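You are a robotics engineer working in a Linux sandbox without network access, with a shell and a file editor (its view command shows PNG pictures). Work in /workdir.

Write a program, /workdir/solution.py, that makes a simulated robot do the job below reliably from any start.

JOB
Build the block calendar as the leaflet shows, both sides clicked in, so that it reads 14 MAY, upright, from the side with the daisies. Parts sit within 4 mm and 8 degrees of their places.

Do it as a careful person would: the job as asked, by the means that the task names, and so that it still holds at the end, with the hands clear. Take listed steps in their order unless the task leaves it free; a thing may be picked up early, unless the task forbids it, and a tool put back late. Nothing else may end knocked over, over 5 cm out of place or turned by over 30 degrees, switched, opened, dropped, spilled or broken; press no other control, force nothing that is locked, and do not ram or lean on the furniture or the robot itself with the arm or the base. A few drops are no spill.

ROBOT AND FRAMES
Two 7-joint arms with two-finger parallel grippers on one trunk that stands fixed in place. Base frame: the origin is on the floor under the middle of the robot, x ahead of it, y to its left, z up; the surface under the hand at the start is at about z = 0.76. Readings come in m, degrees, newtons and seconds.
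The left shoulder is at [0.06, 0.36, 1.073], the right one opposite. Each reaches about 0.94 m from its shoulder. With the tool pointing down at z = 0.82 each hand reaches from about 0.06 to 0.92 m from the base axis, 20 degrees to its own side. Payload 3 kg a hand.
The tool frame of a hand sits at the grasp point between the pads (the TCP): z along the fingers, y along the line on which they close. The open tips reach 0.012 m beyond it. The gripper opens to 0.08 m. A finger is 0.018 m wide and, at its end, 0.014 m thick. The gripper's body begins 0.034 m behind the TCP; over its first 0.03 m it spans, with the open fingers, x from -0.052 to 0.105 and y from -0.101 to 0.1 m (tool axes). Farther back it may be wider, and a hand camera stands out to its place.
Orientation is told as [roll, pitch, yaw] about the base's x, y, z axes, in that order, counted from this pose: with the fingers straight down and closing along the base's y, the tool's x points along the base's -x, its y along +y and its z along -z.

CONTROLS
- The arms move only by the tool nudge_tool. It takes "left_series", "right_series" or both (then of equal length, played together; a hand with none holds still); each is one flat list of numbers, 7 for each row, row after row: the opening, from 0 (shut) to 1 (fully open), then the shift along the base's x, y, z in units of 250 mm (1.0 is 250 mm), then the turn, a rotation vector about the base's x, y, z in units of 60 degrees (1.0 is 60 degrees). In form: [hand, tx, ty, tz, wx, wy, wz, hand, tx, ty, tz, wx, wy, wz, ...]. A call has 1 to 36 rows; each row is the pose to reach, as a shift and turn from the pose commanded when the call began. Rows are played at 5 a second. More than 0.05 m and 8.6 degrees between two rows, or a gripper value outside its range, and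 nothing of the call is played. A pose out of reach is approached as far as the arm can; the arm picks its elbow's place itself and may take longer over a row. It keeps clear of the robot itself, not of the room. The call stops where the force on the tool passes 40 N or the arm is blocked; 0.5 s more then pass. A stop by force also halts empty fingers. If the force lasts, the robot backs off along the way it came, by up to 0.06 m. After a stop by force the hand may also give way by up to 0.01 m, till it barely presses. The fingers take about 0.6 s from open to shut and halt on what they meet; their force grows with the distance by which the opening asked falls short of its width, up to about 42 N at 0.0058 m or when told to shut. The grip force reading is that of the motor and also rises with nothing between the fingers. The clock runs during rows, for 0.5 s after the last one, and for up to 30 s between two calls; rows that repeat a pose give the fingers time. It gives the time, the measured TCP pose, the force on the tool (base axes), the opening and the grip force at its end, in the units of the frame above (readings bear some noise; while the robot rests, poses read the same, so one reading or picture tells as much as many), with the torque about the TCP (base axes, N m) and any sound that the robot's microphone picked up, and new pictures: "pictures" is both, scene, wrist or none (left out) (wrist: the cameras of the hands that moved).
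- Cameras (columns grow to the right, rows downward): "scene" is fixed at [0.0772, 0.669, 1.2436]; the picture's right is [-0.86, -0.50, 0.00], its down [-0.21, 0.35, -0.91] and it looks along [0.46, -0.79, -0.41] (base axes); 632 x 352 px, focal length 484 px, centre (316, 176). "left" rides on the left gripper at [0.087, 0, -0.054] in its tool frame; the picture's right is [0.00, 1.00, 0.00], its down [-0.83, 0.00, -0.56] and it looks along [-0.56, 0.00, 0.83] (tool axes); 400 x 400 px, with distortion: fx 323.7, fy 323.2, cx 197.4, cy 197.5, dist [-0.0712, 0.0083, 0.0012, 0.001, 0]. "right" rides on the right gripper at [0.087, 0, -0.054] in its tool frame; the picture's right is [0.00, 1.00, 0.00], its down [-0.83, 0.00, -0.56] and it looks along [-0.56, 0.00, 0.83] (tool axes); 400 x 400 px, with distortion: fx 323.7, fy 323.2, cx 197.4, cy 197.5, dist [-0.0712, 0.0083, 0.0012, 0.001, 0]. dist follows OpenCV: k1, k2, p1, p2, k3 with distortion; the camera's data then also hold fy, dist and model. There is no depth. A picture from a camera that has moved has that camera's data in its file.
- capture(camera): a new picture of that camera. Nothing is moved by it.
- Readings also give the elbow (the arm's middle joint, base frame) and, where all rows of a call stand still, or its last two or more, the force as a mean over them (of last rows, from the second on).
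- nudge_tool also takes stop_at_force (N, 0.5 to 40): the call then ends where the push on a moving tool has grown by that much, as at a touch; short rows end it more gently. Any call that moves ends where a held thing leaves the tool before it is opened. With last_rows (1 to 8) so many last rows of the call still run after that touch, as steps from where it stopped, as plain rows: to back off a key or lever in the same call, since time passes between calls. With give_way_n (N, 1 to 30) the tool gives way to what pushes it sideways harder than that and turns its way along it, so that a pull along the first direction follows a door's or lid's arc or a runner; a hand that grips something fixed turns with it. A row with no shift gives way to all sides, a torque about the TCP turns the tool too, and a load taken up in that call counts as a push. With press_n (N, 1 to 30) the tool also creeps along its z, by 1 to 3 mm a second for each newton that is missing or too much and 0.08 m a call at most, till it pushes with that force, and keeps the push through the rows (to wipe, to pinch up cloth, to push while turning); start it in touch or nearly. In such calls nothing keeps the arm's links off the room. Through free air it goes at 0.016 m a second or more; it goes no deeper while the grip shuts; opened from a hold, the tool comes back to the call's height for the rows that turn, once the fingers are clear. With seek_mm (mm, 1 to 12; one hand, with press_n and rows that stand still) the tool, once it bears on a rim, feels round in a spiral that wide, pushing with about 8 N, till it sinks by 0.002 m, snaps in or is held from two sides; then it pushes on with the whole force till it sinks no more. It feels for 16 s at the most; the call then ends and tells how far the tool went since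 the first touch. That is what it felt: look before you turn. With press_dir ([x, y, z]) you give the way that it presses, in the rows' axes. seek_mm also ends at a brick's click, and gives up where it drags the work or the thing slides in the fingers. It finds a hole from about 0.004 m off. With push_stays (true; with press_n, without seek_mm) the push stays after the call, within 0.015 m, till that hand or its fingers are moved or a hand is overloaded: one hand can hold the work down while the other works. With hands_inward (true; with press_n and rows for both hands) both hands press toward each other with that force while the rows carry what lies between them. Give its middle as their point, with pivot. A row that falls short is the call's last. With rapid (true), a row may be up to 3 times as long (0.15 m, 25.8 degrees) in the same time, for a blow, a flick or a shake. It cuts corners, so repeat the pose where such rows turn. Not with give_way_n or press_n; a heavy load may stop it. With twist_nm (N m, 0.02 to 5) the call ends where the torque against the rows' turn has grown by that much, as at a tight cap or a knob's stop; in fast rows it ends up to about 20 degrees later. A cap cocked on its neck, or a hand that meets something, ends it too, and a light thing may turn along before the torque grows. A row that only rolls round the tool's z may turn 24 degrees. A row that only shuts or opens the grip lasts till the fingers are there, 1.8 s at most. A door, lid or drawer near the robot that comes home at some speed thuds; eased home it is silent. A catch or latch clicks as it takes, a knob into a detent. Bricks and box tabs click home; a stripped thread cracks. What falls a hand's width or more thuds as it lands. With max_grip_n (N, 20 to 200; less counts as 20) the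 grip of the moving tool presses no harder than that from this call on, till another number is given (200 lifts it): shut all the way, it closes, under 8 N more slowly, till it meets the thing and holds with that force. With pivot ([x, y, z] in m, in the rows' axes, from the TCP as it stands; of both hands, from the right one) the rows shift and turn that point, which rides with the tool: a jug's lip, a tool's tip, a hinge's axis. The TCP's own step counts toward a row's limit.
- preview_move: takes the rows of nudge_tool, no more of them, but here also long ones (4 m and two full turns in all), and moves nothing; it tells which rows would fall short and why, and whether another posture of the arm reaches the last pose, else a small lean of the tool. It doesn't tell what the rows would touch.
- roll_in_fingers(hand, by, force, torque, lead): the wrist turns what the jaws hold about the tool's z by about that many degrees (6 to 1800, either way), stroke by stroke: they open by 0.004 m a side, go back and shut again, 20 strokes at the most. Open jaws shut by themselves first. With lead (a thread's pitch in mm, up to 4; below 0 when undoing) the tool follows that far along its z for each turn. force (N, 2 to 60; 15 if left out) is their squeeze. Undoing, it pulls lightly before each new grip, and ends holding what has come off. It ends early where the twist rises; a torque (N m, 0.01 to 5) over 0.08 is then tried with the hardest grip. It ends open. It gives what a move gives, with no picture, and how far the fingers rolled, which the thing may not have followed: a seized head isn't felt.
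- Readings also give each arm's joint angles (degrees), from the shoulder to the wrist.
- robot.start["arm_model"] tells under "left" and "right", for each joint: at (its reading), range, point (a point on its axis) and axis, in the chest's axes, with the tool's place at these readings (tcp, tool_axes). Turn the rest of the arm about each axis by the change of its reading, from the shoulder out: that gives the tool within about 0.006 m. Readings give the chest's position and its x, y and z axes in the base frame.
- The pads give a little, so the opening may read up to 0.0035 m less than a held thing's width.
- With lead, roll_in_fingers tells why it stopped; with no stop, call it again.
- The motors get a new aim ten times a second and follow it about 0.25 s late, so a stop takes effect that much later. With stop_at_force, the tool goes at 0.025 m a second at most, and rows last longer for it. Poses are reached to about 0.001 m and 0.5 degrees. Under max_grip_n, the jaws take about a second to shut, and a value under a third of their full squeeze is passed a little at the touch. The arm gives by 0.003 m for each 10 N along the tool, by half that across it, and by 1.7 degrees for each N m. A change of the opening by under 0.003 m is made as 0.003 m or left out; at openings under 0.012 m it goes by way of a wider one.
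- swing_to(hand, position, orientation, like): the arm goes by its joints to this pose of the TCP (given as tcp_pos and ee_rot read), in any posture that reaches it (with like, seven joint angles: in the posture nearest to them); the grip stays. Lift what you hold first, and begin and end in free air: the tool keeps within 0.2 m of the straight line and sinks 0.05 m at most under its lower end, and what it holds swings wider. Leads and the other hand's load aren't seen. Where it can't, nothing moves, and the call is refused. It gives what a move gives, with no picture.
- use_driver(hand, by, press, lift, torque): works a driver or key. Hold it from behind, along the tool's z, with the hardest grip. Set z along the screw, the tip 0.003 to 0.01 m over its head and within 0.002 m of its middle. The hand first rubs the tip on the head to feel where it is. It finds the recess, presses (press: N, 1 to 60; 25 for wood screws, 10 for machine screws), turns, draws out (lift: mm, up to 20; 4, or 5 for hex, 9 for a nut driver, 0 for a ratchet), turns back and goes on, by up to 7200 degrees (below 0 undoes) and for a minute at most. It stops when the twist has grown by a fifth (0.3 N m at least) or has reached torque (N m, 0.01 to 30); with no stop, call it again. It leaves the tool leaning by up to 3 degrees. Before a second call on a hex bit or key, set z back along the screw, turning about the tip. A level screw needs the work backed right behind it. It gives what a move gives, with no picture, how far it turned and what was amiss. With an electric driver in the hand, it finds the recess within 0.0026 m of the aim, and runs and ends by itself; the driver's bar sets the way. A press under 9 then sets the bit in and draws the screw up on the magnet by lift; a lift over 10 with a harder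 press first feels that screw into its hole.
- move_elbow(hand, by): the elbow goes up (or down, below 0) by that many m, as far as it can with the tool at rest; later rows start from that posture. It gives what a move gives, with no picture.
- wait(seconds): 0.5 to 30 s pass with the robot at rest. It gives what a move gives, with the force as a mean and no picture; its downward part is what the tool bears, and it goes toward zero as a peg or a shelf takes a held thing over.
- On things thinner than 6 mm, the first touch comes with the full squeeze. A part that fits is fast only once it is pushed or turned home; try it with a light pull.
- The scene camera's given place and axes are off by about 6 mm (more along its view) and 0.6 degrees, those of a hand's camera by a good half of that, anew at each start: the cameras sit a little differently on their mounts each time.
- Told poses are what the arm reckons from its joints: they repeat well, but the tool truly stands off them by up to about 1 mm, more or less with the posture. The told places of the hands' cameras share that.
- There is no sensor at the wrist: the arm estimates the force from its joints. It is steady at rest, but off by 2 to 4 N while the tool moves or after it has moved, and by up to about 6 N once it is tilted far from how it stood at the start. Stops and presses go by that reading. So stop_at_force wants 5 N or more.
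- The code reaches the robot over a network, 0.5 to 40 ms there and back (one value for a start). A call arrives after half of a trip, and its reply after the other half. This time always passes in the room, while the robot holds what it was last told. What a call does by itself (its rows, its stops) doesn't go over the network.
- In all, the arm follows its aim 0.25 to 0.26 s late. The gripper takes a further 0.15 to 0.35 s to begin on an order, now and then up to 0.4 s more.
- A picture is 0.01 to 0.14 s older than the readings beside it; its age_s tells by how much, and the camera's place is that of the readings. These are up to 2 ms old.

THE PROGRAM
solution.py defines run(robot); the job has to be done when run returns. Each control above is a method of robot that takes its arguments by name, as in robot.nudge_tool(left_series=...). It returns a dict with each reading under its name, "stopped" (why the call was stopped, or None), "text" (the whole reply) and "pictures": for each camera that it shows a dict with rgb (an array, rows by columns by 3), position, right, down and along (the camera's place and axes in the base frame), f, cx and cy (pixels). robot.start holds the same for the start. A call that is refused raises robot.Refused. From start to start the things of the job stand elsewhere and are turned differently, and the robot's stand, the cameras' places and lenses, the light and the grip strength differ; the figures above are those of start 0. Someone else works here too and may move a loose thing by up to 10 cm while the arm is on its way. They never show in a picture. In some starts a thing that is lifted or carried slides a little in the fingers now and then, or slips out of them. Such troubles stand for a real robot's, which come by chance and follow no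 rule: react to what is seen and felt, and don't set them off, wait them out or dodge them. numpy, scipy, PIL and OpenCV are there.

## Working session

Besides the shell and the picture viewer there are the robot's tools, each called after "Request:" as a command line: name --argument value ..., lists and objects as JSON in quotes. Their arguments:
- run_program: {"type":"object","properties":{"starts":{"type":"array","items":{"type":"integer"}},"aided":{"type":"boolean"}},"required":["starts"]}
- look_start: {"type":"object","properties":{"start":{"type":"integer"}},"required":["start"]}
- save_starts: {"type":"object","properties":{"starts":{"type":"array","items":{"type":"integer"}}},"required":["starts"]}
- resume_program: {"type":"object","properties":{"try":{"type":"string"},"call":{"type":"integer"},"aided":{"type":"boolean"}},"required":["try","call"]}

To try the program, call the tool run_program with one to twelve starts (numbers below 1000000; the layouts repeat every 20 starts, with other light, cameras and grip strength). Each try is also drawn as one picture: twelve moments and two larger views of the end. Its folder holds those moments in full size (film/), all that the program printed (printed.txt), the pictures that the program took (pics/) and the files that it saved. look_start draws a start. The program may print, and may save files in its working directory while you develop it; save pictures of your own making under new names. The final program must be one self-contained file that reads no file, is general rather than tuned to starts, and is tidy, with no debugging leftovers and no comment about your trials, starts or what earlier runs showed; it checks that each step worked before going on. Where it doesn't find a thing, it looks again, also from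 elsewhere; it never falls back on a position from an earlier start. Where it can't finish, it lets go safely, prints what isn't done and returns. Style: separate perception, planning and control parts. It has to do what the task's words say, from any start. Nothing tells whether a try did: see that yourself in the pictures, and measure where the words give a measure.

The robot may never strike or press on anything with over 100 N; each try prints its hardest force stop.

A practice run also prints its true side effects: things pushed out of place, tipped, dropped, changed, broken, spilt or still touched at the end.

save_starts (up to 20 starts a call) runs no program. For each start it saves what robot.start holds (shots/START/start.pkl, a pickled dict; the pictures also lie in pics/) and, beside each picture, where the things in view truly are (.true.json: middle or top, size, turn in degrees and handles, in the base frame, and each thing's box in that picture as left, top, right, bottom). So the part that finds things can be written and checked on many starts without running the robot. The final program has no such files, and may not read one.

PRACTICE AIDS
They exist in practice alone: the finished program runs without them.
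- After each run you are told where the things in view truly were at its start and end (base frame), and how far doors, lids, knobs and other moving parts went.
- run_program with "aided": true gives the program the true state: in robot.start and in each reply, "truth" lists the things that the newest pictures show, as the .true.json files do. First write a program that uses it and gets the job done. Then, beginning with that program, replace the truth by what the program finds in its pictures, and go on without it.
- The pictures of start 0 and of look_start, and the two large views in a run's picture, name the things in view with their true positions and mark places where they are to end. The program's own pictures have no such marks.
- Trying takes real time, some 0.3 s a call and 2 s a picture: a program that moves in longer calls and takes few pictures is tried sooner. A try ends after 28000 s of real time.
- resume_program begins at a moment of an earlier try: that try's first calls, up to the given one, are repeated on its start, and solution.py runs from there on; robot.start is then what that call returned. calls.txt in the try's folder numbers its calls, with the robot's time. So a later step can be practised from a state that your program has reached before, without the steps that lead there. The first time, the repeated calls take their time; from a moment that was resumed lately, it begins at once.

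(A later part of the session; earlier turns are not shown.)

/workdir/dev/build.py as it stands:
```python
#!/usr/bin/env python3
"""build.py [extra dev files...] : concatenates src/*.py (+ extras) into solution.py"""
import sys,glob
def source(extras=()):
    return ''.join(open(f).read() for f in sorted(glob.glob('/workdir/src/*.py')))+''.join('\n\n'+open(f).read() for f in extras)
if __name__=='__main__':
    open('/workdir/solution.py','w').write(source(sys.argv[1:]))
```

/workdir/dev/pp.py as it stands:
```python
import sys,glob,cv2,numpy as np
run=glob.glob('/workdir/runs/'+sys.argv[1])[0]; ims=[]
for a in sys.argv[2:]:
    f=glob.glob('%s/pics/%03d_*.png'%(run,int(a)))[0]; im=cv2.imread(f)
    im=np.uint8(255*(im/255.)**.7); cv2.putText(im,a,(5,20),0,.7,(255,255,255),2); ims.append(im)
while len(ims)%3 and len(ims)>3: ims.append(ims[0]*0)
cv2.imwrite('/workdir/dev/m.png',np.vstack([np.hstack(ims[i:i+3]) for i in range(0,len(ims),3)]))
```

```bash
cd /workdir && cat src/34_plan_grasp.py src/32_plan_route.py
```

```text
HOVER = 60 * MM
SLACK = 4 * MM
SAG = 16 * MM
SQUEEZE = 10 * MM

Transfer = collections.namedtuple("Transfer", "hand grasp width target final")


class Grasps:
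    """The ways to hold a shape: tool poses in its frame, with their widths and drawbacks."""

    LEANS = (0, 8, -8, 15, -15, 22, -22, 30, -30, 37, -37, 44, -44, 51, -51)
    OFFSETS = np.array([0, 4, -4, 8, -8, 16, -16, 26, -26, 36, -36, 46, -46]) * MM
    TAB_OFFSETS = np.array([39, -39]) * MM

    def __init__(self, shape):
        found = []
        for axes in right_angle_turns():
            corners = shape.corners @ axes
            room = max(np.ptp(corners[:, 0]) / 2 - 10 * MM, 4.5 * MM)
            if shape is SIDE and axes[1, 1] and axes[2, 0]:
                room = shape.half[2] - 10 * MM
                found += self._entering(corners[8:], axes, self.TAB_OFFSETS, self.LEANS[:5])
            found += self._entering(corners, axes, self.OFFSETS[np.abs(self.OFFSETS) < room],
                                    self.LEANS)
        tools, widths, costs = (np.array(field) for field in zip(*found))
        clear = HAND_BODY.clearance(tools, shape.blocks) > 3 * MM
        self.tools, self.widths, self.costs = tools[clear], widths[clear], costs[clear]
        self.symmetries = np.array(shape.symmetries)
        twins = (self.symmetries[:, None] @ self.tools).reshape(len(self.symmetries), -1, 16)
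        self.twins = KDTree(self.tools.reshape(-1, 16)).query(twins)[1]

    @staticmethod
    def _entering(corners, axes, offsets, leans):
        """The grasps that close along the axes' y and come in along their z."""
        length, width, depth = np.ptp(corners, axis=0)
        if width > WIDEST_GAP - 3 * MM:
            return
        full = min(depth - 2.5 * MM, 0.42 * depth + 4.5 * MM)
        for bite, lean, offset in itertools.product(
                (full, 0.7 * full) if full > 9 * MM else (full,), leans, offsets):
            sine, cosine = np.sin(np.radians(lean)), np.cos(np.radians(lean))
            tip = max(12 * cosine + 6 * abs(sine), 10 * cosine + 9 * abs(sine)) * MM
            touch = max(FINGER_REACH - bite / 2, 2 * MM)
            position = (offset - touch * sine, 0, corners[:, 2].min() + bite - tip)
            area = min(bite, 19 * MM) * min(length / 2 + 6 * MM - abs(offset), length, 18 * MM)
            cost = (150 * MM ** 2 / area + abs(offset) / (16 * MM) + abs(lean) / 100
                    + 0.3 * (bite < full) + 1.5 * (width > WIDEST_GAP - 10 * MM))
            yield pose(axes @ position, axes @ turn(EY, lean)), width, cost

    def costs_at(self, frames, hands, obstacles):
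        """The cost of each grasp, by frame, hand and grasp; infinite where it won't do."""
        tools = np.asarray(frames)[:, None] @ self.tools
        costs = np.full((len(frames), len(hands), len(self.tools)), np.inf, np.float32)
        upright = (tools[..., 2, 2] < -0.4) & (np.abs(tools[..., 2, 1]) < 0.65)
        for width in np.unique(self.widths):
            at, grasp = np.nonzero(upright & (self.widths == width))
            costs[at, :, grasp] = approach_costs(tools[at, grasp], width + SLACK, hands, obstacles)
        return costs

    def any_way_round(self, frames, hands, obstacles):
        """The frames in all turns that keep the shape, and the grasps' costs at those."""
        costs = np.concatenate([self.costs_at([frame], hands, obstacles) for frame in frames])
        return ((np.asarray(frames)[:, None] @ self.symmetries).reshape(-1, 4, 4),
                costs[:, :, self.twins].swapaxes(1, 2).reshape(-1, *costs.shape[1:]))


@functools.lru_cache
def grasps_of(shape):
    return Grasps(shape)


def grasp_costs(part, scene, hands, obstacles):
    """What it costs to take the part where it is, by hand and grasp."""
    grasps = grasps_of(part.shape)
    return grasps.costs_at([scene.poses[part]], hands, obstacles)[0] + grasps.costs


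def way_in(tools):
    """The poses by which a tool comes to its place: first along the fingers, then straight down."""
    poses = np.repeat(np.asarray(tools)[None], 5, axis=0)
    for frames, share in zip(poses, (0.75, 0.75, 0.5, 0.25, 0)):
        frames[..., 2, 3] += share * HOVER
    poses[0, ..., :3, 3] -= 0.25 * HOVER * poses[0, ..., :3, 2]
    return poses


def approach_costs(tools, gap, hands, obstacles):
    """What it costs each hand to come down to each tool pose with the fingers that far apart."""
    costs = np.full((len(tools), len(hands)), np.inf)
    fingers, index = finger_boxes(gap), np.arange(len(tools))
    space = np.full(len(tools), Boxes.FAR)
    for stage in way_in(tools)[::-1]:
        raised = stage[index]
        space[index] = np.minimum(space[index], HAND_BODY.clearance(raised, obstacles))
        index = index[(space[index] > 3 * MM) & (fingers.clearance(raised, obstacles) > 1.1 * MM)]
    tools = tools[index]
    room = np.column_stack([hand.kinematics.room(tools) for hand in hands])
    cramped = finger_boxes(gap + 6 * MM).clearance(tools, obstacles) < 1.1 * MM
    shared = cramped + (lean_of(tools) / 30) ** 2 + ((12 - space[index] / MM).clip(0) / 5) ** 2
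    costs[index] = np.where(room > 0, shared[:, None] + ((20 - room).clip(0) / 12) ** 2, np.inf)
    return costs


def fits(hand, tool, gap, obstacles):
    """Tells whether the hand can still come to that pose, with less to spare than is planned."""
    return (hand.kinematics.room(tool)[0] > -4
            and HAND_BODY.clearance(tool, obstacles)[0] > 1.5 * MM
            and finger_boxes(gap).clearance(tool, obstacles)[0] > 0)


def widest_gap(tool, width, obstacles):
    """An opening with good room round a part that the hand can come down with, or None."""
    way = way_in(tool)[1:]
    if HAND_BODY.clearance(way, obstacles).min() > 1.5 * MM:
        for extra, margin in ((16, 1.5), (10, 1.5), (7, 1.0), (4, 0.3)):
            gap = min(width + extra * MM, WIDEST_GAP)
            if finger_boxes(gap).clearance(way, obstacles).min() > margin * MM:
                return gap
    return None


def lift_over(part, target, things):
    """How high above the target the part is clear of everything, even if it sags in the grip."""
    lifts = np.arange(24, 100, 2) * MM
    space = part.shape.blocks.clearance([shifted(target, lift * EZ) for lift in lifts], things)
    return lifts[np.argmax((space > 5 * MM) | (lifts == lifts[-1]))] + SAG


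def plan_put_down(hand, scene, count=3):
    """The best poses in which the hand can set down what it holds, as it holds it.

    Where none can be reached in which the part would stay, it may also tip over.
    """
    part, held = hand.load.part, scene.poses[hand.load.part][:3, :3]
    steady = [rest @ same for rest in staging_poses(part, scene) for same in part.shape.symmetries]
    rests = np.array(steady + [
        part.shape.resting(turn(EZ, angle) @ held, *spot[:2], scene.floor)
        for spot in free_spots(part, scene, 4) for angle in range(0, 360, 45)]).reshape(-1, 4, 4)
    tools = rests @ inverse(hand.load.pose)
    costs = (approach_costs(tools, hand.load.width + SLACK, [hand], scene.obstacles([part]))[:, 0]
             + effort(hand, tools) / 5 + 20 * (np.arange(len(rests)) >= len(steady)))
    return rests[[index for index in np.argsort(costs)[:count] if np.isfinite(costs[index])]]


def free_spots(part, scene, count):
    """Points on the board, apart from each other, with room for the part to be set down."""
    grid = [(x, y, 0) for x in range(-250, 251, 20) for y in range(-80, 61, 20)]
    points = apply(scene.board, np.array(grid) * MM)
    taken = Boxes.union([scene.things([part]), PUSH_LANE.moved(scene.poses[PLINTH])])
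    space = taken.distances(points + 10 * MM * EZ).min(1) - part.shape.radius
    near = (scene.poses[part] + scene.poses[PLINTH])[:3, 3] / 2
    merit = np.minimum(space, 0.04) - 0.08 * np.linalg.norm(points - near, axis=1)
    spots = []
    for point in points[np.argsort(-merit)][space[np.argsort(-merit)] > 8 * MM]:
        if len(spots) < count and all(np.linalg.norm(point - spot) > 0.075 for spot in spots):
            spots.append(point)
    return spots


def staging_poses(part, scene):
    """Poses for the part to rest in between two grasps; a side may also stand in the rack."""
    shape = part.shape
    poses = [shape.resting(turn(EZ, angle) @ shape.stance, *spot[:2], scene.floor)
             for spot in free_spots(part, scene, 4) for angle in range(0, shape.period, 30)]
    if shape is SIDE:
        others = [frame[:3, 3] for other, frame in scene.poses.items() if other is not part]
        poses += [seat for seat in scene.rack @ np.array(RACK_SEATS)
                  if np.linalg.norm(others - seat[:3, 3], axis=1).min() > 0.03]
    return poses


def tipped(part, frame, floor):
    """Poses on an edge from which the part tips into that pose when it is let go."""
    half, rotation, (x, y) = part.shape.half, frame[:3, :3], frame[:2, 3]
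    angle = 70 if part.shape in (SIDE, SLAB) else 20
    return [part.shape.resting(turn(rotation[:, axis], sign * angle) @ rotation, x, y, floor)
            for axis in range(3) for sign in (-1, 1)
            if abs(rotation[2, axis]) < 0.1 and half[axis] == half.max()]


class TransferPlanner:
    """Finds the next move of a part toward its place: straight there or by way of the board.

    mishaps: (hand, tool pose) of earlier grasps that went wrong; others are preferred, and a
    spot where that happened three times is given up
    """

    REGRASP = 4.0

    def __init__(self, part, scene, hands, mishaps=()):
        self.part, self.scene, self.hands, self.grasps = part, scene, hands, grasps_of(part.shape)
        self.obstacles = Boxes.union([scene.obstacles([part]), scene.calendar_before(part)])
        self.take = grasp_costs(part, scene, hands, scene.obstacles([part]))
        tools, failures = scene.poses[part] @ self.grasps.tools, 0
        for hand, tool in mishaps:
            alike = np.linalg.norm(tools[:, :3, :3] - tool[:3, :3], axis=(1, 2)) < 0.5
            self.take[hands.index(hand), alike] += 1.0
            failures += ((np.linalg.norm(tools[:, :3, 3] - tool[:3, 3], axis=1) < 7 * MM)
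                         & (np.abs(tools[:, :3, 1] @ tool[:3, 1]) > 0.9))
        self.take += np.where(failures < 3, failures, np.inf)
        self.targets = scene.set_downs(part)
        later = STEPS[STEPS.index(part):]
        in_calendar = [other for other in later if other in scene.poses
                       and scene.over_plinth(scene.poses[other][:3, 3])]
        self.put = self.grasps.costs_at(self.targets, hands, Boxes.union(
            [scene.obstacles([part] + in_calendar), scene.calendar_before(part)]))

    def onward(self):
        """The transfers that lead toward the part's place, the best one first."""
        if not np.isfinite(self.take).any() or not np.isfinite(self.put).any():
            return []
        found = self._ranked(self.take + self.put, self.targets, True)
        if not found or found[0][0] > self.take.min() + self.put.min() + self.REGRASP + 1.5:
            found += self._by_the_board(False)
        if min(found, key=lambda pair: pair[0], default=[np.inf])[0] > 14:
            found += self._by_the_board(True)
        return [transfer for _, transfer in sorted(found, key=lambda pair: pair[0])]

    def aside(self):
        """The transfers to a spot from which the part can be fetched when its turn comes."""
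        return [transfer for _, transfer in self._by_the_board(False, 50.0)]

    def _ranked(self, costs, targets, final, count=40):
        """The cheapest (cost, transfer) pairs from costs by target, hand and grasp."""
        order, ranked = np.argpartition(costs, count, axis=None)[:count], []
        for at, arm, index in zip(*np.unravel_index(order, costs.shape)):
            hand, grasp = self.hands[arm], self.grasps.tools[index]
            if np.isfinite(costs[at, arm, index]):
                tools = np.array([hand.aim, self.scene.poses[self.part] @ grasp,
                                  targets[at] @ grasp])
                turning = np.abs(np.diff(hand.kinematics.wrist_yaw(tools))) @ (0.03, 0.12)
                ranked.append((costs[at, arm, index] + turning, Transfer(
                    hand, grasp, self.grasps.widths[index], targets[at], final)))
        return sorted(ranked, key=lambda pair: pair[0])

    def _by_the_board(self, tipping, dead_end=np.inf):
        """Works back from the place, grasp by grasp, through the poses the part can rest in."""
        rests = staging_poses(self.part, self.scene)
        if not rests:
            return []
        edges = [(edge, index) for index, rest in enumerate(rests[:len(rests) // 2])
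                 for edge in tipped(self.part, rest, self.scene.floor) if tipping]
        releases, costs = self.grasps.any_way_round(
            rests + [edge for edge, _ in edges], self.hands, self.obstacles)
        turns = len(self.grasps.symmetries)
        settles = np.add.outer(np.array([*range(len(rests)), *(index for _, index in edges)])
                               * turns, np.arange(turns)).ravel()
        at_rest, to_go = costs[:len(rests) * turns], self.put.min(0)
        for _ in range(5):
            onward = np.minimum((at_rest + (self.grasps.costs + to_go)).min((1, 2)), dead_end)
            through = costs + np.float32(onward[settles, None, None] + self.REGRASP)
            to_go = np.minimum(to_go, through.min(0))
        return self._ranked(np.float32(self.take) + through, releases, False)


def in_the_way(part, scene, hands):
    """A part to be set aside before this one is fitted, or None.

    That is one that lies in the calendar too early, one that the growing calendar would hem
    in, or one that keeps the hands from taking this part or from pushing or sliding it.
    """
    def cost_now(taken, *without):
        return grasp_costs(taken, scene, hands, scene.obstacles([taken, *without])).min()

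    later = [other for other in STEPS[STEPS.index(part) + 1:] if other in scene.poses]
    for other in reversed(later):
        if scene.over_plinth(scene.poses[other][:3, 3]) and other not in scene.built:
            return other
    for other in later:
        if other not in scene.built and other.shape is not SIDE:
            turn_come = Boxes.union([scene.obstacles(STEPS[:STEPS.index(other) + 1]),
                                     scene.calendar_before(other)])
            then = grasp_costs(other, scene, hands, turn_come).min()
            if then > 5 and cost_now(other) < then - 2:
                return other
    if next_stroke(part, scene) is not None:
        lane = PUSH_LANE.moved(scene.poses[PLINTH])
        for other in reversed(later):
            if other.shape.blocks.clearance(scene.poses[other], lane)[0] < 0:
                return other
    if np.isinf(cost_now(part)):
        room = part.shape.blocks.moved(scene.poses[part])
        for other in [other for other in later if other.shape is not SIDE]:
            if (np.isfinite(cost_now(part, other))
                    or other.shape.blocks.clearance(scene.poses[other], room)[0] < 6 * MM):
                return other
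    return None


# A stroke runs along the y of its start; the fingers' tips pass just above that line.
Stroke = collections.namedtuple("Stroke", "start length result")
Push = collections.namedtuple("Push", "cost hand gap start end result")


class AskewBar:
    """A bar's ends in the calendar's axes, mirrored so that its right end is the one ahead.

    leading, trailing: how far each end's back corner is behind the sides' front edges
    play: how far the leading end is from the side next to it
    """

    def __init__(self, part, frame, scene):
        local = inverse(scene.poses[PLINTH]) @ frame
        yaw = twist_between(part.nearest_variant(part.place, local), local)[5]
        self.lead, self.yaw = (1 if yaw > 0 else -1), abs(yaw)
        self.x, self.y, self.z = local[:3, 3] * (self.lead, 1, 1)
        corners = BAR.half[:2] * [(-1, 1), (1, 1), (1, -1)]
        turned = corners @ turn(EZ, np.degrees(self.yaw))[:2, :2].T
        trailing, back, front = turned + (self.x, self.y)
        self.trailing_corner = trailing
        self.leading, self.trailing = back[1] - ENTRANCE, trailing[1] - ENTRANCE
        self.play = HALF_WAY_ACROSS - front[0] + max(ENTRANCE - front[1], 0) * np.tan(self.yaw)


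def way_down(part, target, lift, scene, final):
    """The steps by which a part comes down: how far to the calendar's right and how high.

    In the calendar, bars and cubes are brought up against a side, which then guides them.
    """
    top, bottom = lift - 3 * MM, -0.5 * MM
    if final and part.shape is BAR:
        bar = AskewBar(part, target, scene)
        clear, against, height = 0, (bar.play + 1 * MM) * bar.lead, 1.5 * MM
    elif final and part.shape is CUBE:
        outward = np.sign(part.place[0, 3])
        clear, against, height = -2.5 * MM * outward, 1.5 * MM * outward, 44 * MM
    else:
        return [(0, top), (0, bottom)]
    return [(clear, top), (clear, height), (against, height), (against, bottom)]


def next_stroke(part, scene):
    """The push that takes a bar on the plinth toward its place, or None if there is none.

    A bar that would catch on a side is first pushed sideways.
    """
    plinth, frame = scene.poses[PLINTH], scene.poses[part]
    if part.shape is not BAR or np.degrees(np.hypot(*scene.misplacement(part)[3:5])) > 5:
        return None
    bar = AskewBar(part, frame, scene)
    if (abs(bar.z - BAR.half[2]) > 2 * MM or abs(bar.x) > 12 * MM or np.degrees(bar.yaw) > 40
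            or bar.leading < 1.5 * MM or bar.y > part.place[1, 3]):
        return None
    if bar.trailing > 1.5 * MM or bar.play < 1.5 * MM:
        y = bar.y - BAR.half[1] / np.cos(bar.yaw) - 12 * MM * np.tan(bar.yaw) - 3 * MM
        return Stroke(plinth @ pose((bar.lead * bar.x, y, 0)),
                      part.place[1, 3] - BAR.half[1] + 0.6 * MM - y,
                      part.nearest_variant(scene.place(part), frame))
    x, y = bar.trailing_corner
    start = pose((bar.lead * (x - 3 * MM), min(y - 6 * MM, ENTRANCE - 12 * MM), 0),
                 turn(EZ, -90 * bar.lead))
    slant = max(y - start[1, 3] - 8 * MM, 0) * np.tan(bar.yaw)
    return Stroke(plinth @ start, bar.play + slant + 4.5 * MM,
                  shifted(frame, (bar.play + slant) * (plinth @ start)[:3, 1]))


def loosening_strokes(part, scene):
    """The strokes along its axes and all round that slide a part; it may graze things then."""
    shape, frame, obstacles = part.shape, scene.poses[part], scene.obstacles([part])
    outline = apply(frame, np.linspace(*shape.edges.swapaxes(0, 1), 15).reshape(-1, 3))
    axes = [axis for axis in frame[:3, :3].T if abs(axis[2]) < 0.7]
    others = [turn(EZ, angle) @ scene.board[:3, 0] for angle in range(0, 180, 30)]
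    axes += [axis for axis in others if np.abs(axes @ axis).max() < 0.98]

    def space(frame):
        return shape.solids.clearance(shifted(frame, 1.5 * MM * EZ), obstacles)[0]

    for way in [sign * axis for axis in axes for sign in (1, -1)]:
        middle, starts = pose(frame[:3, 3], turn(EZ, heading(way) - 90)), []
        x, y, z = apply(inverse(middle), outline).T
        for aside in (0, 0.55 * x.min(), 0.55 * x.max()):
            met = np.abs(x - aside) < FINGER_THICKNESS
            rear = y[met].min()
            heights = z[met & (y < rear + 5 * MM)]
            starts.append(middle @ pose((aside, rear - 3 * MM,
                                         max(heights.min(), heights.max() - 16 * MM))))
        for length in np.array([15, 30, 50, 75, 105]) * MM:
            moved = shifted(frame, length * middle[:3, 1])
            if (space(moved) < min(space(frame), 0) - 2 * MM - 0.15 * length
                    or scene.on_board(moved[:3, 3]) != scene.on_board(frame[:3, 3])):
                break
            level = scene.settled(part, moved)
            yield from (Stroke(start, length + 3 * MM, level if space(level) > 0 else moved)
                        for start in starts)


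def pushes(part, stroke, gap, tools, scene, hands):
    """The pushes that make the stroke, from tool poses in the frame of its start."""
    starts, body = stroke.start @ tools, part.shape.blocks.moved(scene.poses[part])
    starts = starts[hand_boxes(gap).clearance(starts, body) > 0]
    way, costs = stroke.length * stroke.start[:3, 1], np.zeros((len(starts), len(hands)))
    for share in (0, 1, 0.5):
        costs = np.maximum(costs, approach_costs(pose(share * way) @ starts, gap, hands,
                                                 scene.obstacles([part])))
        starts, costs = (field[np.isfinite(costs).any(1)] for field in (starts, costs))
    costs += (lean_of(starts) / 20 + np.array([effort(hand, starts) for hand in hands]) / 20).T
    return [Push(costs[index, arm], hands[arm], gap, starts[index], shifted(starts[index], way),
                 stroke.result) for index, arm in np.argwhere(np.isfinite(costs))]


def pushing_tools(gap):
    """Tool poses with the fingers' tips just behind and above the start of a stroke."""
    tools = []
    for yaw, lean in itertools.product((0, 180), Grasps.LEANS[:13]):
        tool = tool_pose(15.5 * MM * EZ, yaw, lean)
        tool[1, 3] = -gap / 2 - FINGER_THICKNESS
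        tools.append(shifted(tool, -7 * MM * tool[:3, 2] * (1, 1, 0)))
    return np.array(tools)


def poking_tools():
    """Tool poses, turned all ways, with the shut fingers behind and above the start of a stroke."""
    tips = np.array(list(itertools.product((-8, 8), (-14, 14), (-4, 11)))) * MM
    tools = []
    for angles in itertools.product(range(0, 360, 30), range(-45, 46, 15), (0, 18, -18)):
        tool = tool_pose((0, 0, 0), *angles)
        x, y, z = apply(tool, tips).T
        low = z < z.min() + 16 * MM
        tools.append(shifted(tool, (-x[low].mean(), -y[low].max(), 3 * MM - z.min())))
    return np.array(tools)


def cheapest(options):
    return min(options, key=lambda option: option.cost, default=None)


def plan_push(part, scene, hands):
    """The best way to make a bar's next stroke with the back of a finger, or None."""
    stroke = next_stroke(part, scene)
    return stroke and cheapest(
        push for gap in (0.03, 0.05, 0.065, 0.08)
        for push in pushes(part, stroke, gap, pushing_tools(gap), scene, hands))


def plan_loosening(part, scene, hands, earlier):
    """The best push that slides a hemmed-in part toward where a hand can take it, or None.

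    earlier: the pushes made so far; others are preferred
    """
    grasps, tools, options = grasps_of(part.shape), poking_tools(), []
    spots = np.reshape(free_spots(part, scene, 4), (-1, 3))

    def to_go(frame):
        return np.linalg.norm(spots - frame[:3, 3], axis=1).min(initial=1.0)

    for stroke in loosening_strokes(part, scene):
        push = cheapest(pushes(part, stroke, 0, tools, scene, hands))
        if push is None:
            continue
        take = grasps.costs_at([stroke.result], hands, scene.obstacles([part])) + grasps.costs
        if np.isfinite(take).any() or to_go(stroke.result) < to_go(scene.poses[part]) - 5 * MM:
            off_middle = abs(apply(inverse(stroke.start), stroke.result[:3, 3])[0])
            repeats = sum(distance_and_angle(push.start, old.start)[0] < 7 * MM for old in earlier)
            lengths = stroke.length + 2 * to_go(stroke.result) + 5 * off_middle
            options.append(push._replace(
                cost=push.cost + min(take.min(), 20) + 20 * repeats + lengths / 0.04))
    return cheapest(options)


def plan_route(kinematics, start, goal, body, obstacles, margin):
    """Waypoints that take the body (boxes in the tool's frame) clear of everything, or None."""
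    ends = np.array([start, goal])
    tight = np.minimum(body.clearance(ends, obstacles), margin) - 1.5 * MM
    leeway = min(0.0, kinematics.room(ends).min()) - 4
    for height, retreat in route_options(ends[:, 2, 3].max()):
        bends = [] if height is None else [
            shifted(end, (-retreat, 0, height - end[2, 3])) for end in ends]
        waypoints = [start] + [bend for bend, end in zip(bends, ends)
                               if distance_and_angle(bend, end)[0] > 2 * MM] + [goal]
        frames = kinematics.along(waypoints)
        away = np.linalg.norm(frames[:, None, :3, 3] - ends[:, :3, 3], axis=2)
        wanted = np.minimum((tight + 0.15 * away).min(1), margin)
        if (kinematics.room(frames).min() > leeway
                and (body.clearance(frames, obstacles) >= wanted).all()):
            return waypoints
    return None


def route_options(height):
    """Straight on first; then ever higher, also drawn back toward the robot."""
    yield None, 0.0
    for rise in (0.0, 0.025, 0.05, 0.08, 0.12, 0.17, 0.23):
        for retreat in (0.0, 0.04, 0.1):
            if retreat < rise + 0.01:
                yield height + rise, retreat


def viewpoints(hand, target, distances, obstacles, leans=(-15, 0, 15, 30), sways=(0,)):
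    """All tool poses in reach and clear from which the hand's camera looks at the point.

    The point is seen above the picture's middle; with a load, well above it or beside it.
    """
    spots = [(0, -0.35, 1), (0.42, -0.05, 1), (-0.42, -0.05, 1)] if hand.load else [(0, -0.1, 1)]
    frames = []
    for yaw, lean, sway in itertools.product(range(0, 360, 15), leans, sways):
        frame = tool_pose((0, 0, 0), yaw, lean, sway)
        aimed_at = apply(frame @ hand.camera_on_tool, np.multiply.outer(distances, spots))
        frames += [shifted(frame, target - point) for point in aimed_at.reshape(-1, 3)]
    frames = np.array(frames)
    frames = frames[hand.kinematics.room(frames) > 4]
    return frames[hand.body().clearance(frames, obstacles) > 22 * MM]


def unseen_share(hand, frame, points, blockers):
    """How many of the points would be hidden or out of the picture with the tool at that pose."""
    camera = frame @ hand.camera_on_tool
    if hand.load:
        carried = hand.load.part.shape.blocks.moved(frame @ hand.load.pose)
        blockers = Boxes.union([blockers, carried])
    x, y, z = apply(inverse(camera), points).T
    return np.mean(blockers.hide(points, camera[:3, 3]) | (np.maximum(abs(x), abs(y)) > 0.58 * z))


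def aims_at(hand, target, distance):
    """Tells whether the hand's camera has the point well in its picture, within that distance."""
    x, y, z = apply(inverse(hand.aim @ hand.camera_on_tool), target)
    return 0.6 * distance < z < 1.1 * distance and abs(x) < 0.3 * z and abs(y + 0.1 * z) < 0.3 * z


def effort(hand, frames):
    """About how many seconds the hand takes to each of the poses."""
    yaws = hand.kinematics.wrist_yaw(frames) - hand.kinematics.wrist_yaw(hand.aim)
    return (np.linalg.norm(frames[:, :3, 3] - hand.aim[:3, 3], axis=1) / 0.15
            + np.abs(np.degrees(yaws)) / 35)


def calibration_views(hand, target, obstacles, count=7):
    """Views of the point that differ as much as they can, in the order of the wrist's turn."""
    frames = viewpoints(hand, target, (0.16, 0.2), obstacles, (-15, 0, 25), (-20, 0, 20))
    if len(frames) < count:
        return []
    rotations = frames[:, :3, :3].reshape(-1, 9)
    chosen = [int(np.argmin(effort(hand, frames)))]
    while len(chosen) < count:
        apart = np.linalg.norm(rotations[:, None] - rotations[chosen], axis=2).min(1)
        chosen.append(int(np.argmax(apart)))
    views = frames[chosen][np.argsort(hand.kinematics.wrist_yaw(frames[chosen]))]
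    return views if np.diff(effort(hand, views[[0, -1]])) > 0 else views[::-1]
```

```bash
cd /workdir && sed -n 188,224p runs/056_start246/calls.txt | tr '\n' ';'; echo; for n in 220 222 224 227 237 239 248 251 253 255 257 259; do python3 -c "
import json,glob
f=glob.glob('runs/056_start246/pics/%03d_*.json'%$n)[0]; s=json.load(open(f)); print($n,[round(x,3) for x in s['position']],[round(x,2) for x in s['along']], {k:v for k,v in s.items() if k in('t','age_s')})"; done; python3 dev/pp.py 056_start246 222 224 227 237 239 248 251 253 255
```

```text
188 385.8 s nudge_tool;189 385.8 s capture;190 391.7 s nudge_tool;191 393.6 s nudge_tool;192 393.6 s capture;193 395.0 s nudge_tool;194 395.9 s nudge_tool;195 399.9 s nudge_tool;196 401.0 s nudge_tool;197 401.9 s nudge_tool;198 404.0 s nudge_tool;199 405.3 s nudge_tool;200 406.2 s nudge_tool;201 406.3 s capture;202 408.7 s nudge_tool;203 408.8 s capture;204 410.1 s nudge_tool;205 411.1 s nudge_tool;206 414.8 s nudge_tool;207 415.9 s nudge_tool;208 416.8 s nudge_tool;209 418.4 s nudge_tool;210 419.9 s nudge_tool;211 420.9 s nudge_tool;212 420.9 s capture;213 423.1 s nudge_tool;214 423.1 s capture;215 425.5 s nudge_tool;216 425.6 s capture;217 427.3 s nudge_tool;218 427.4 s capture;219 429.3 s nudge_tool;220 429.4 s capture;221 434.6 s nudge_tool;222 434.6 s capture;223 437.4 s nudge_tool;224 437.4 s capture;
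220 [0.625, -0.088, 0.974] [0.0, 0.33, -0.94] {'age_s': 0.113}
222 [0.479, -0.212, 0.976] [0.0, 0.08, -1.0] {'age_s': 0.1}
224 [0.48, -0.32, 0.895] [-0.01, 0.76, -0.66] {'age_s': 0.103}
227 [0.477, -0.141, 0.927] [0.01, -0.45, -0.89] {'age_s': 0.107}
237 [0.477, -0.139, 0.907] [0.01, -0.45, -0.89] {'age_s': 0.117}
239 [0.466, -0.137, 0.927] [0.0, -0.45, -0.89] {'age_s': 0.094}
248 [0.466, -0.135, 0.905] [0.01, -0.44, -0.9] {'age_s': 0.11}
251 [0.467, -0.156, 1.001] [-0.0, -0.33, -0.94] {'age_s': 0.096}
253 [0.594, -0.088, 1.067] [0.0, -0.07, -1.0] {'age_s': 0.116}
255 [0.593, -0.179, 1.06] [0.0, -0.33, -0.94] {'age_s': 0.095}
257 [0.592, -0.297, 1.067] [-0.0, -0.56, -0.83] {'age_s': 0.098}
259 [0.603, -0.023, 0.972] [0.0, -0.07, -1.0] {'age_s': 0.088}
```

View /workdir/dev/m.png

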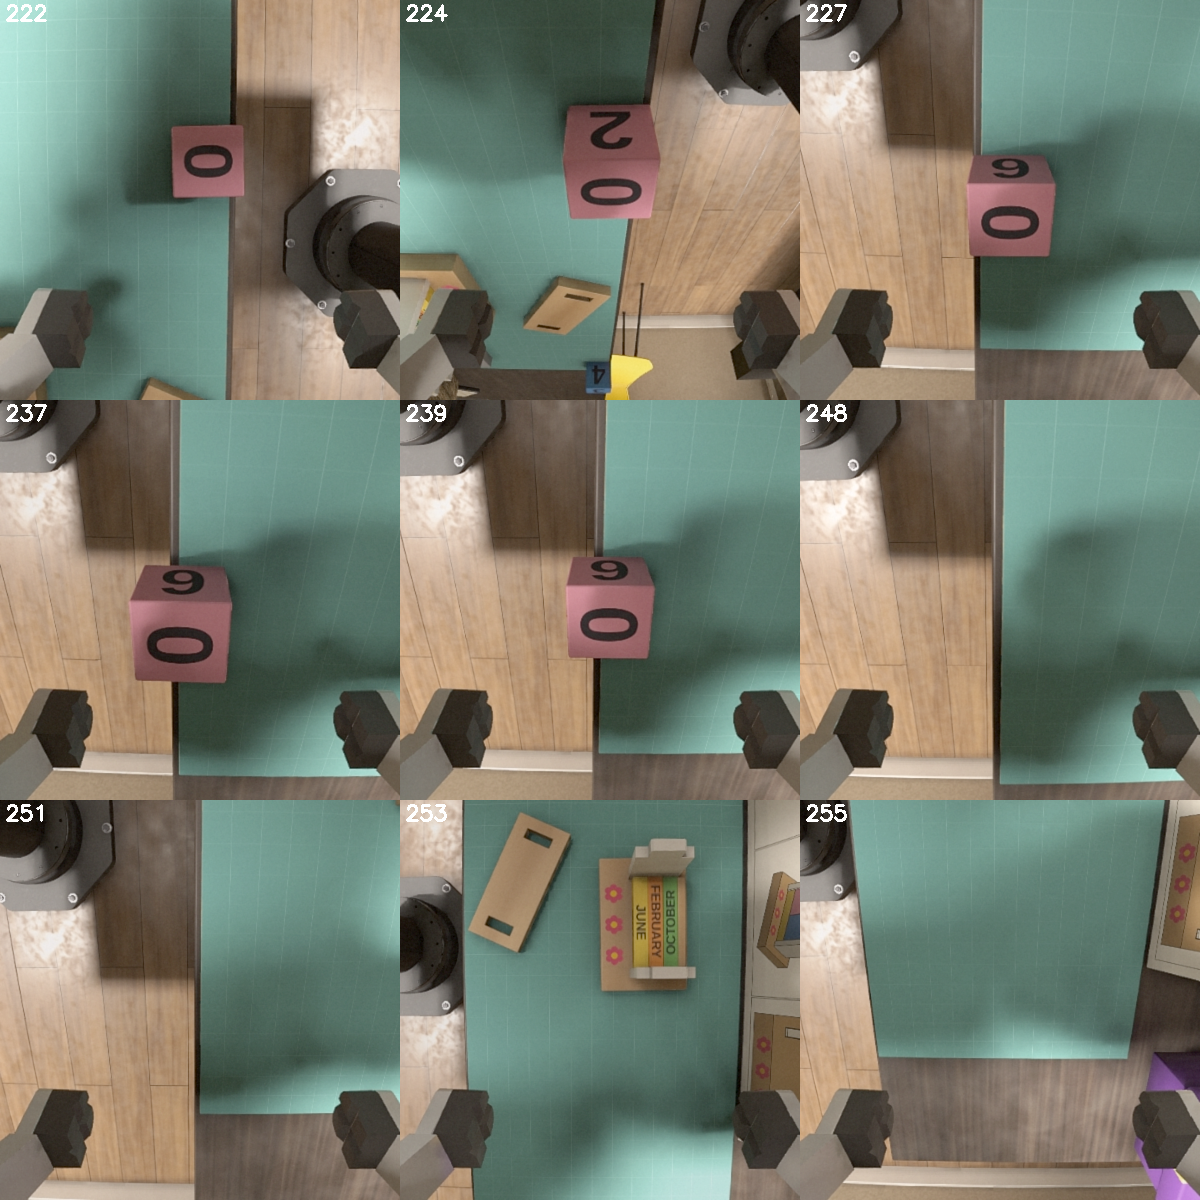

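```bash
cd /workdir && cat dev/mk.sh && sh dev/mk.sh && cat dev/tr.py | head -40
```

```text
cd /workdir; python3 dev/build.py dev/logrobot.py dev/trace.py && python3 -m pyflakes solution.py 2>/dev/null | head; python3 -c "import ast;ast.parse(open('/workdir/solution.py').read())"
#!/usr/bin/env python3
"""compact view of a trace: tr.py RUN [from [to]] [-a]"""
import sys,re,glob
a=[x for x in sys.argv[1:] if x[0]!='-']; run=glob.glob('/workdir/runs/'+a[0]+'/trace.txt')[0] if a[0]!='tmp' else '/tmp/trace.txt'
lo=int(a[1]) if len(a)>1 else 0; hi=int(a[2]) if len(a)>2 else 10**9
for l in open(run):
    n=int(re.match(r'\[(\d+)',l)[1]); l=re.sub(r' \d+s\]',']',l.rstrip(),count=1)
    if not lo<=n<=hi: continue
    m=re.search(r' s(\d\.\d+) c(\d\.\d+)',l)
    if '-a' not in sys.argv:
        if m and 'track_load' not in l and float(m[1])>.72 and float(m[2])>.6:
            d=re.search(r' d (.*)',l)
            if 'search' in l and n<46 or d and max(abs(float(v)) for v in d[1].split())<2.5: continue
        if 'feel' in l and 'False' in l or 'set_gap' in l or 'is in its' in l: continue
        if 'read_marks' in l and float(l.split('lead ')[1].split()[0])>.25: continue
    print(l[:150])
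```

Request:
run_program --starts '[244]' --aided true

```text
start 244: the program ran to its end; ended at 1033 s after 432 calls; force stops 1, the hardest at 40 N; side effects: none; picture: runs/057_start244/film.png
truly, at the start (base frame, m): green month bar middle [0.584, -0.325, 0.772], turned -84.0 degrees; orange month bar middle [0.587, -0.207, 0.772], turned -85.0 degrees; yellow month bar middle [0.728, -0.276, 0.772], turned 50.0 degrees; pink date cube middle [0.697, 0.14, 0.785], turned 149.0 degrees; blue date cube middle [0.604, 0.252, 0.785], turned -42.0 degrees; calendar roof middle [0.62, -0.09, 0.771], turned -90.0 degrees; calendar side middle [0.765, 0.183, 0.809], turned -90.0 degrees; calendar side middle [0.765, 0.137, 0.809], turned -90.0 degrees; teal work board middle [0.695, -0.04, 0.77], turned -90.0 degrees; box lid middle [0.92, -0.41, 0.857], turned -90.0 degrees; calendar plinth middle [0.727, -0.04, 0.78], turned -90.0 degrees; gift box middle [0.92, -0.41, 0.808], turned -90.0 degrees; blue card offcut middle [0.96, -0.271, 0.76], turned -28.0 degrees
truly, at the end (base frame, m): green month bar middle [0.584, -0.325, 0.772], turned -84.0 degrees; orange month bar middle [0.587, -0.207, 0.772], turned -85.0 degrees; yellow month bar middle [0.728, -0.276, 0.772], turned 50.0 degrees; pink date cube middle [0.697, 0.14, 0.785], turned 149.0 degrees; blue date cube middle [0.604, 0.252, 0.785], turned -42.0 degrees; calendar roof middle [0.62, -0.09, 0.771], turned -90.0 degrees; calendar side middle [0.737, -0.085, 0.811], turned 90.0 degrees; calendar side middle [0.793, 0.106, 0.778], turned 91.0 degrees
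truly, parts that move: lemon print bag clip lever turns from 0 (shut) to 20 (open) degrees: -0 at the start, -0 to -0 on the way, -0 at the end; top right drawer cabinet drawer slides from 0 (shut) to 315 (open) mm: 0 at the start, 0 to 0 on the way, 0 at the end; grey floral bag clip lever turns from 0 (shut) to 20 (open) degrees: -0 at the start, -0 to -0 on the way, -0 at the end; biscuit clip lever turns from 0 (shut) to 16 (open) degrees: -0 at the start, -0 to -0 on the way, -0 at the end; second right drawer cabinet drawer slides from 0 (shut) to 315 (open) mm: 0 at the start, 0 to 0 on the way, 0 at the end; embosser lever turns from -22 (shut) to 2 (open) degrees: -22 at the start, -22 to -22 on the way, -22 at the end; label maker print key slides from 0 (shut) to 2 (open) mm: -0 at the start, -0 to -0 on the way, -0 at the end; label maker delete key slides from 0 (shut) to 2 (open) mm: -0 at the start, -0 to -0 on the way, -0 at the end
[431] Not finished, as the left side isn't where it was. Not in place: left side, green bar, orange bar, yellow bar, pink cube, blue cube, roof.
```

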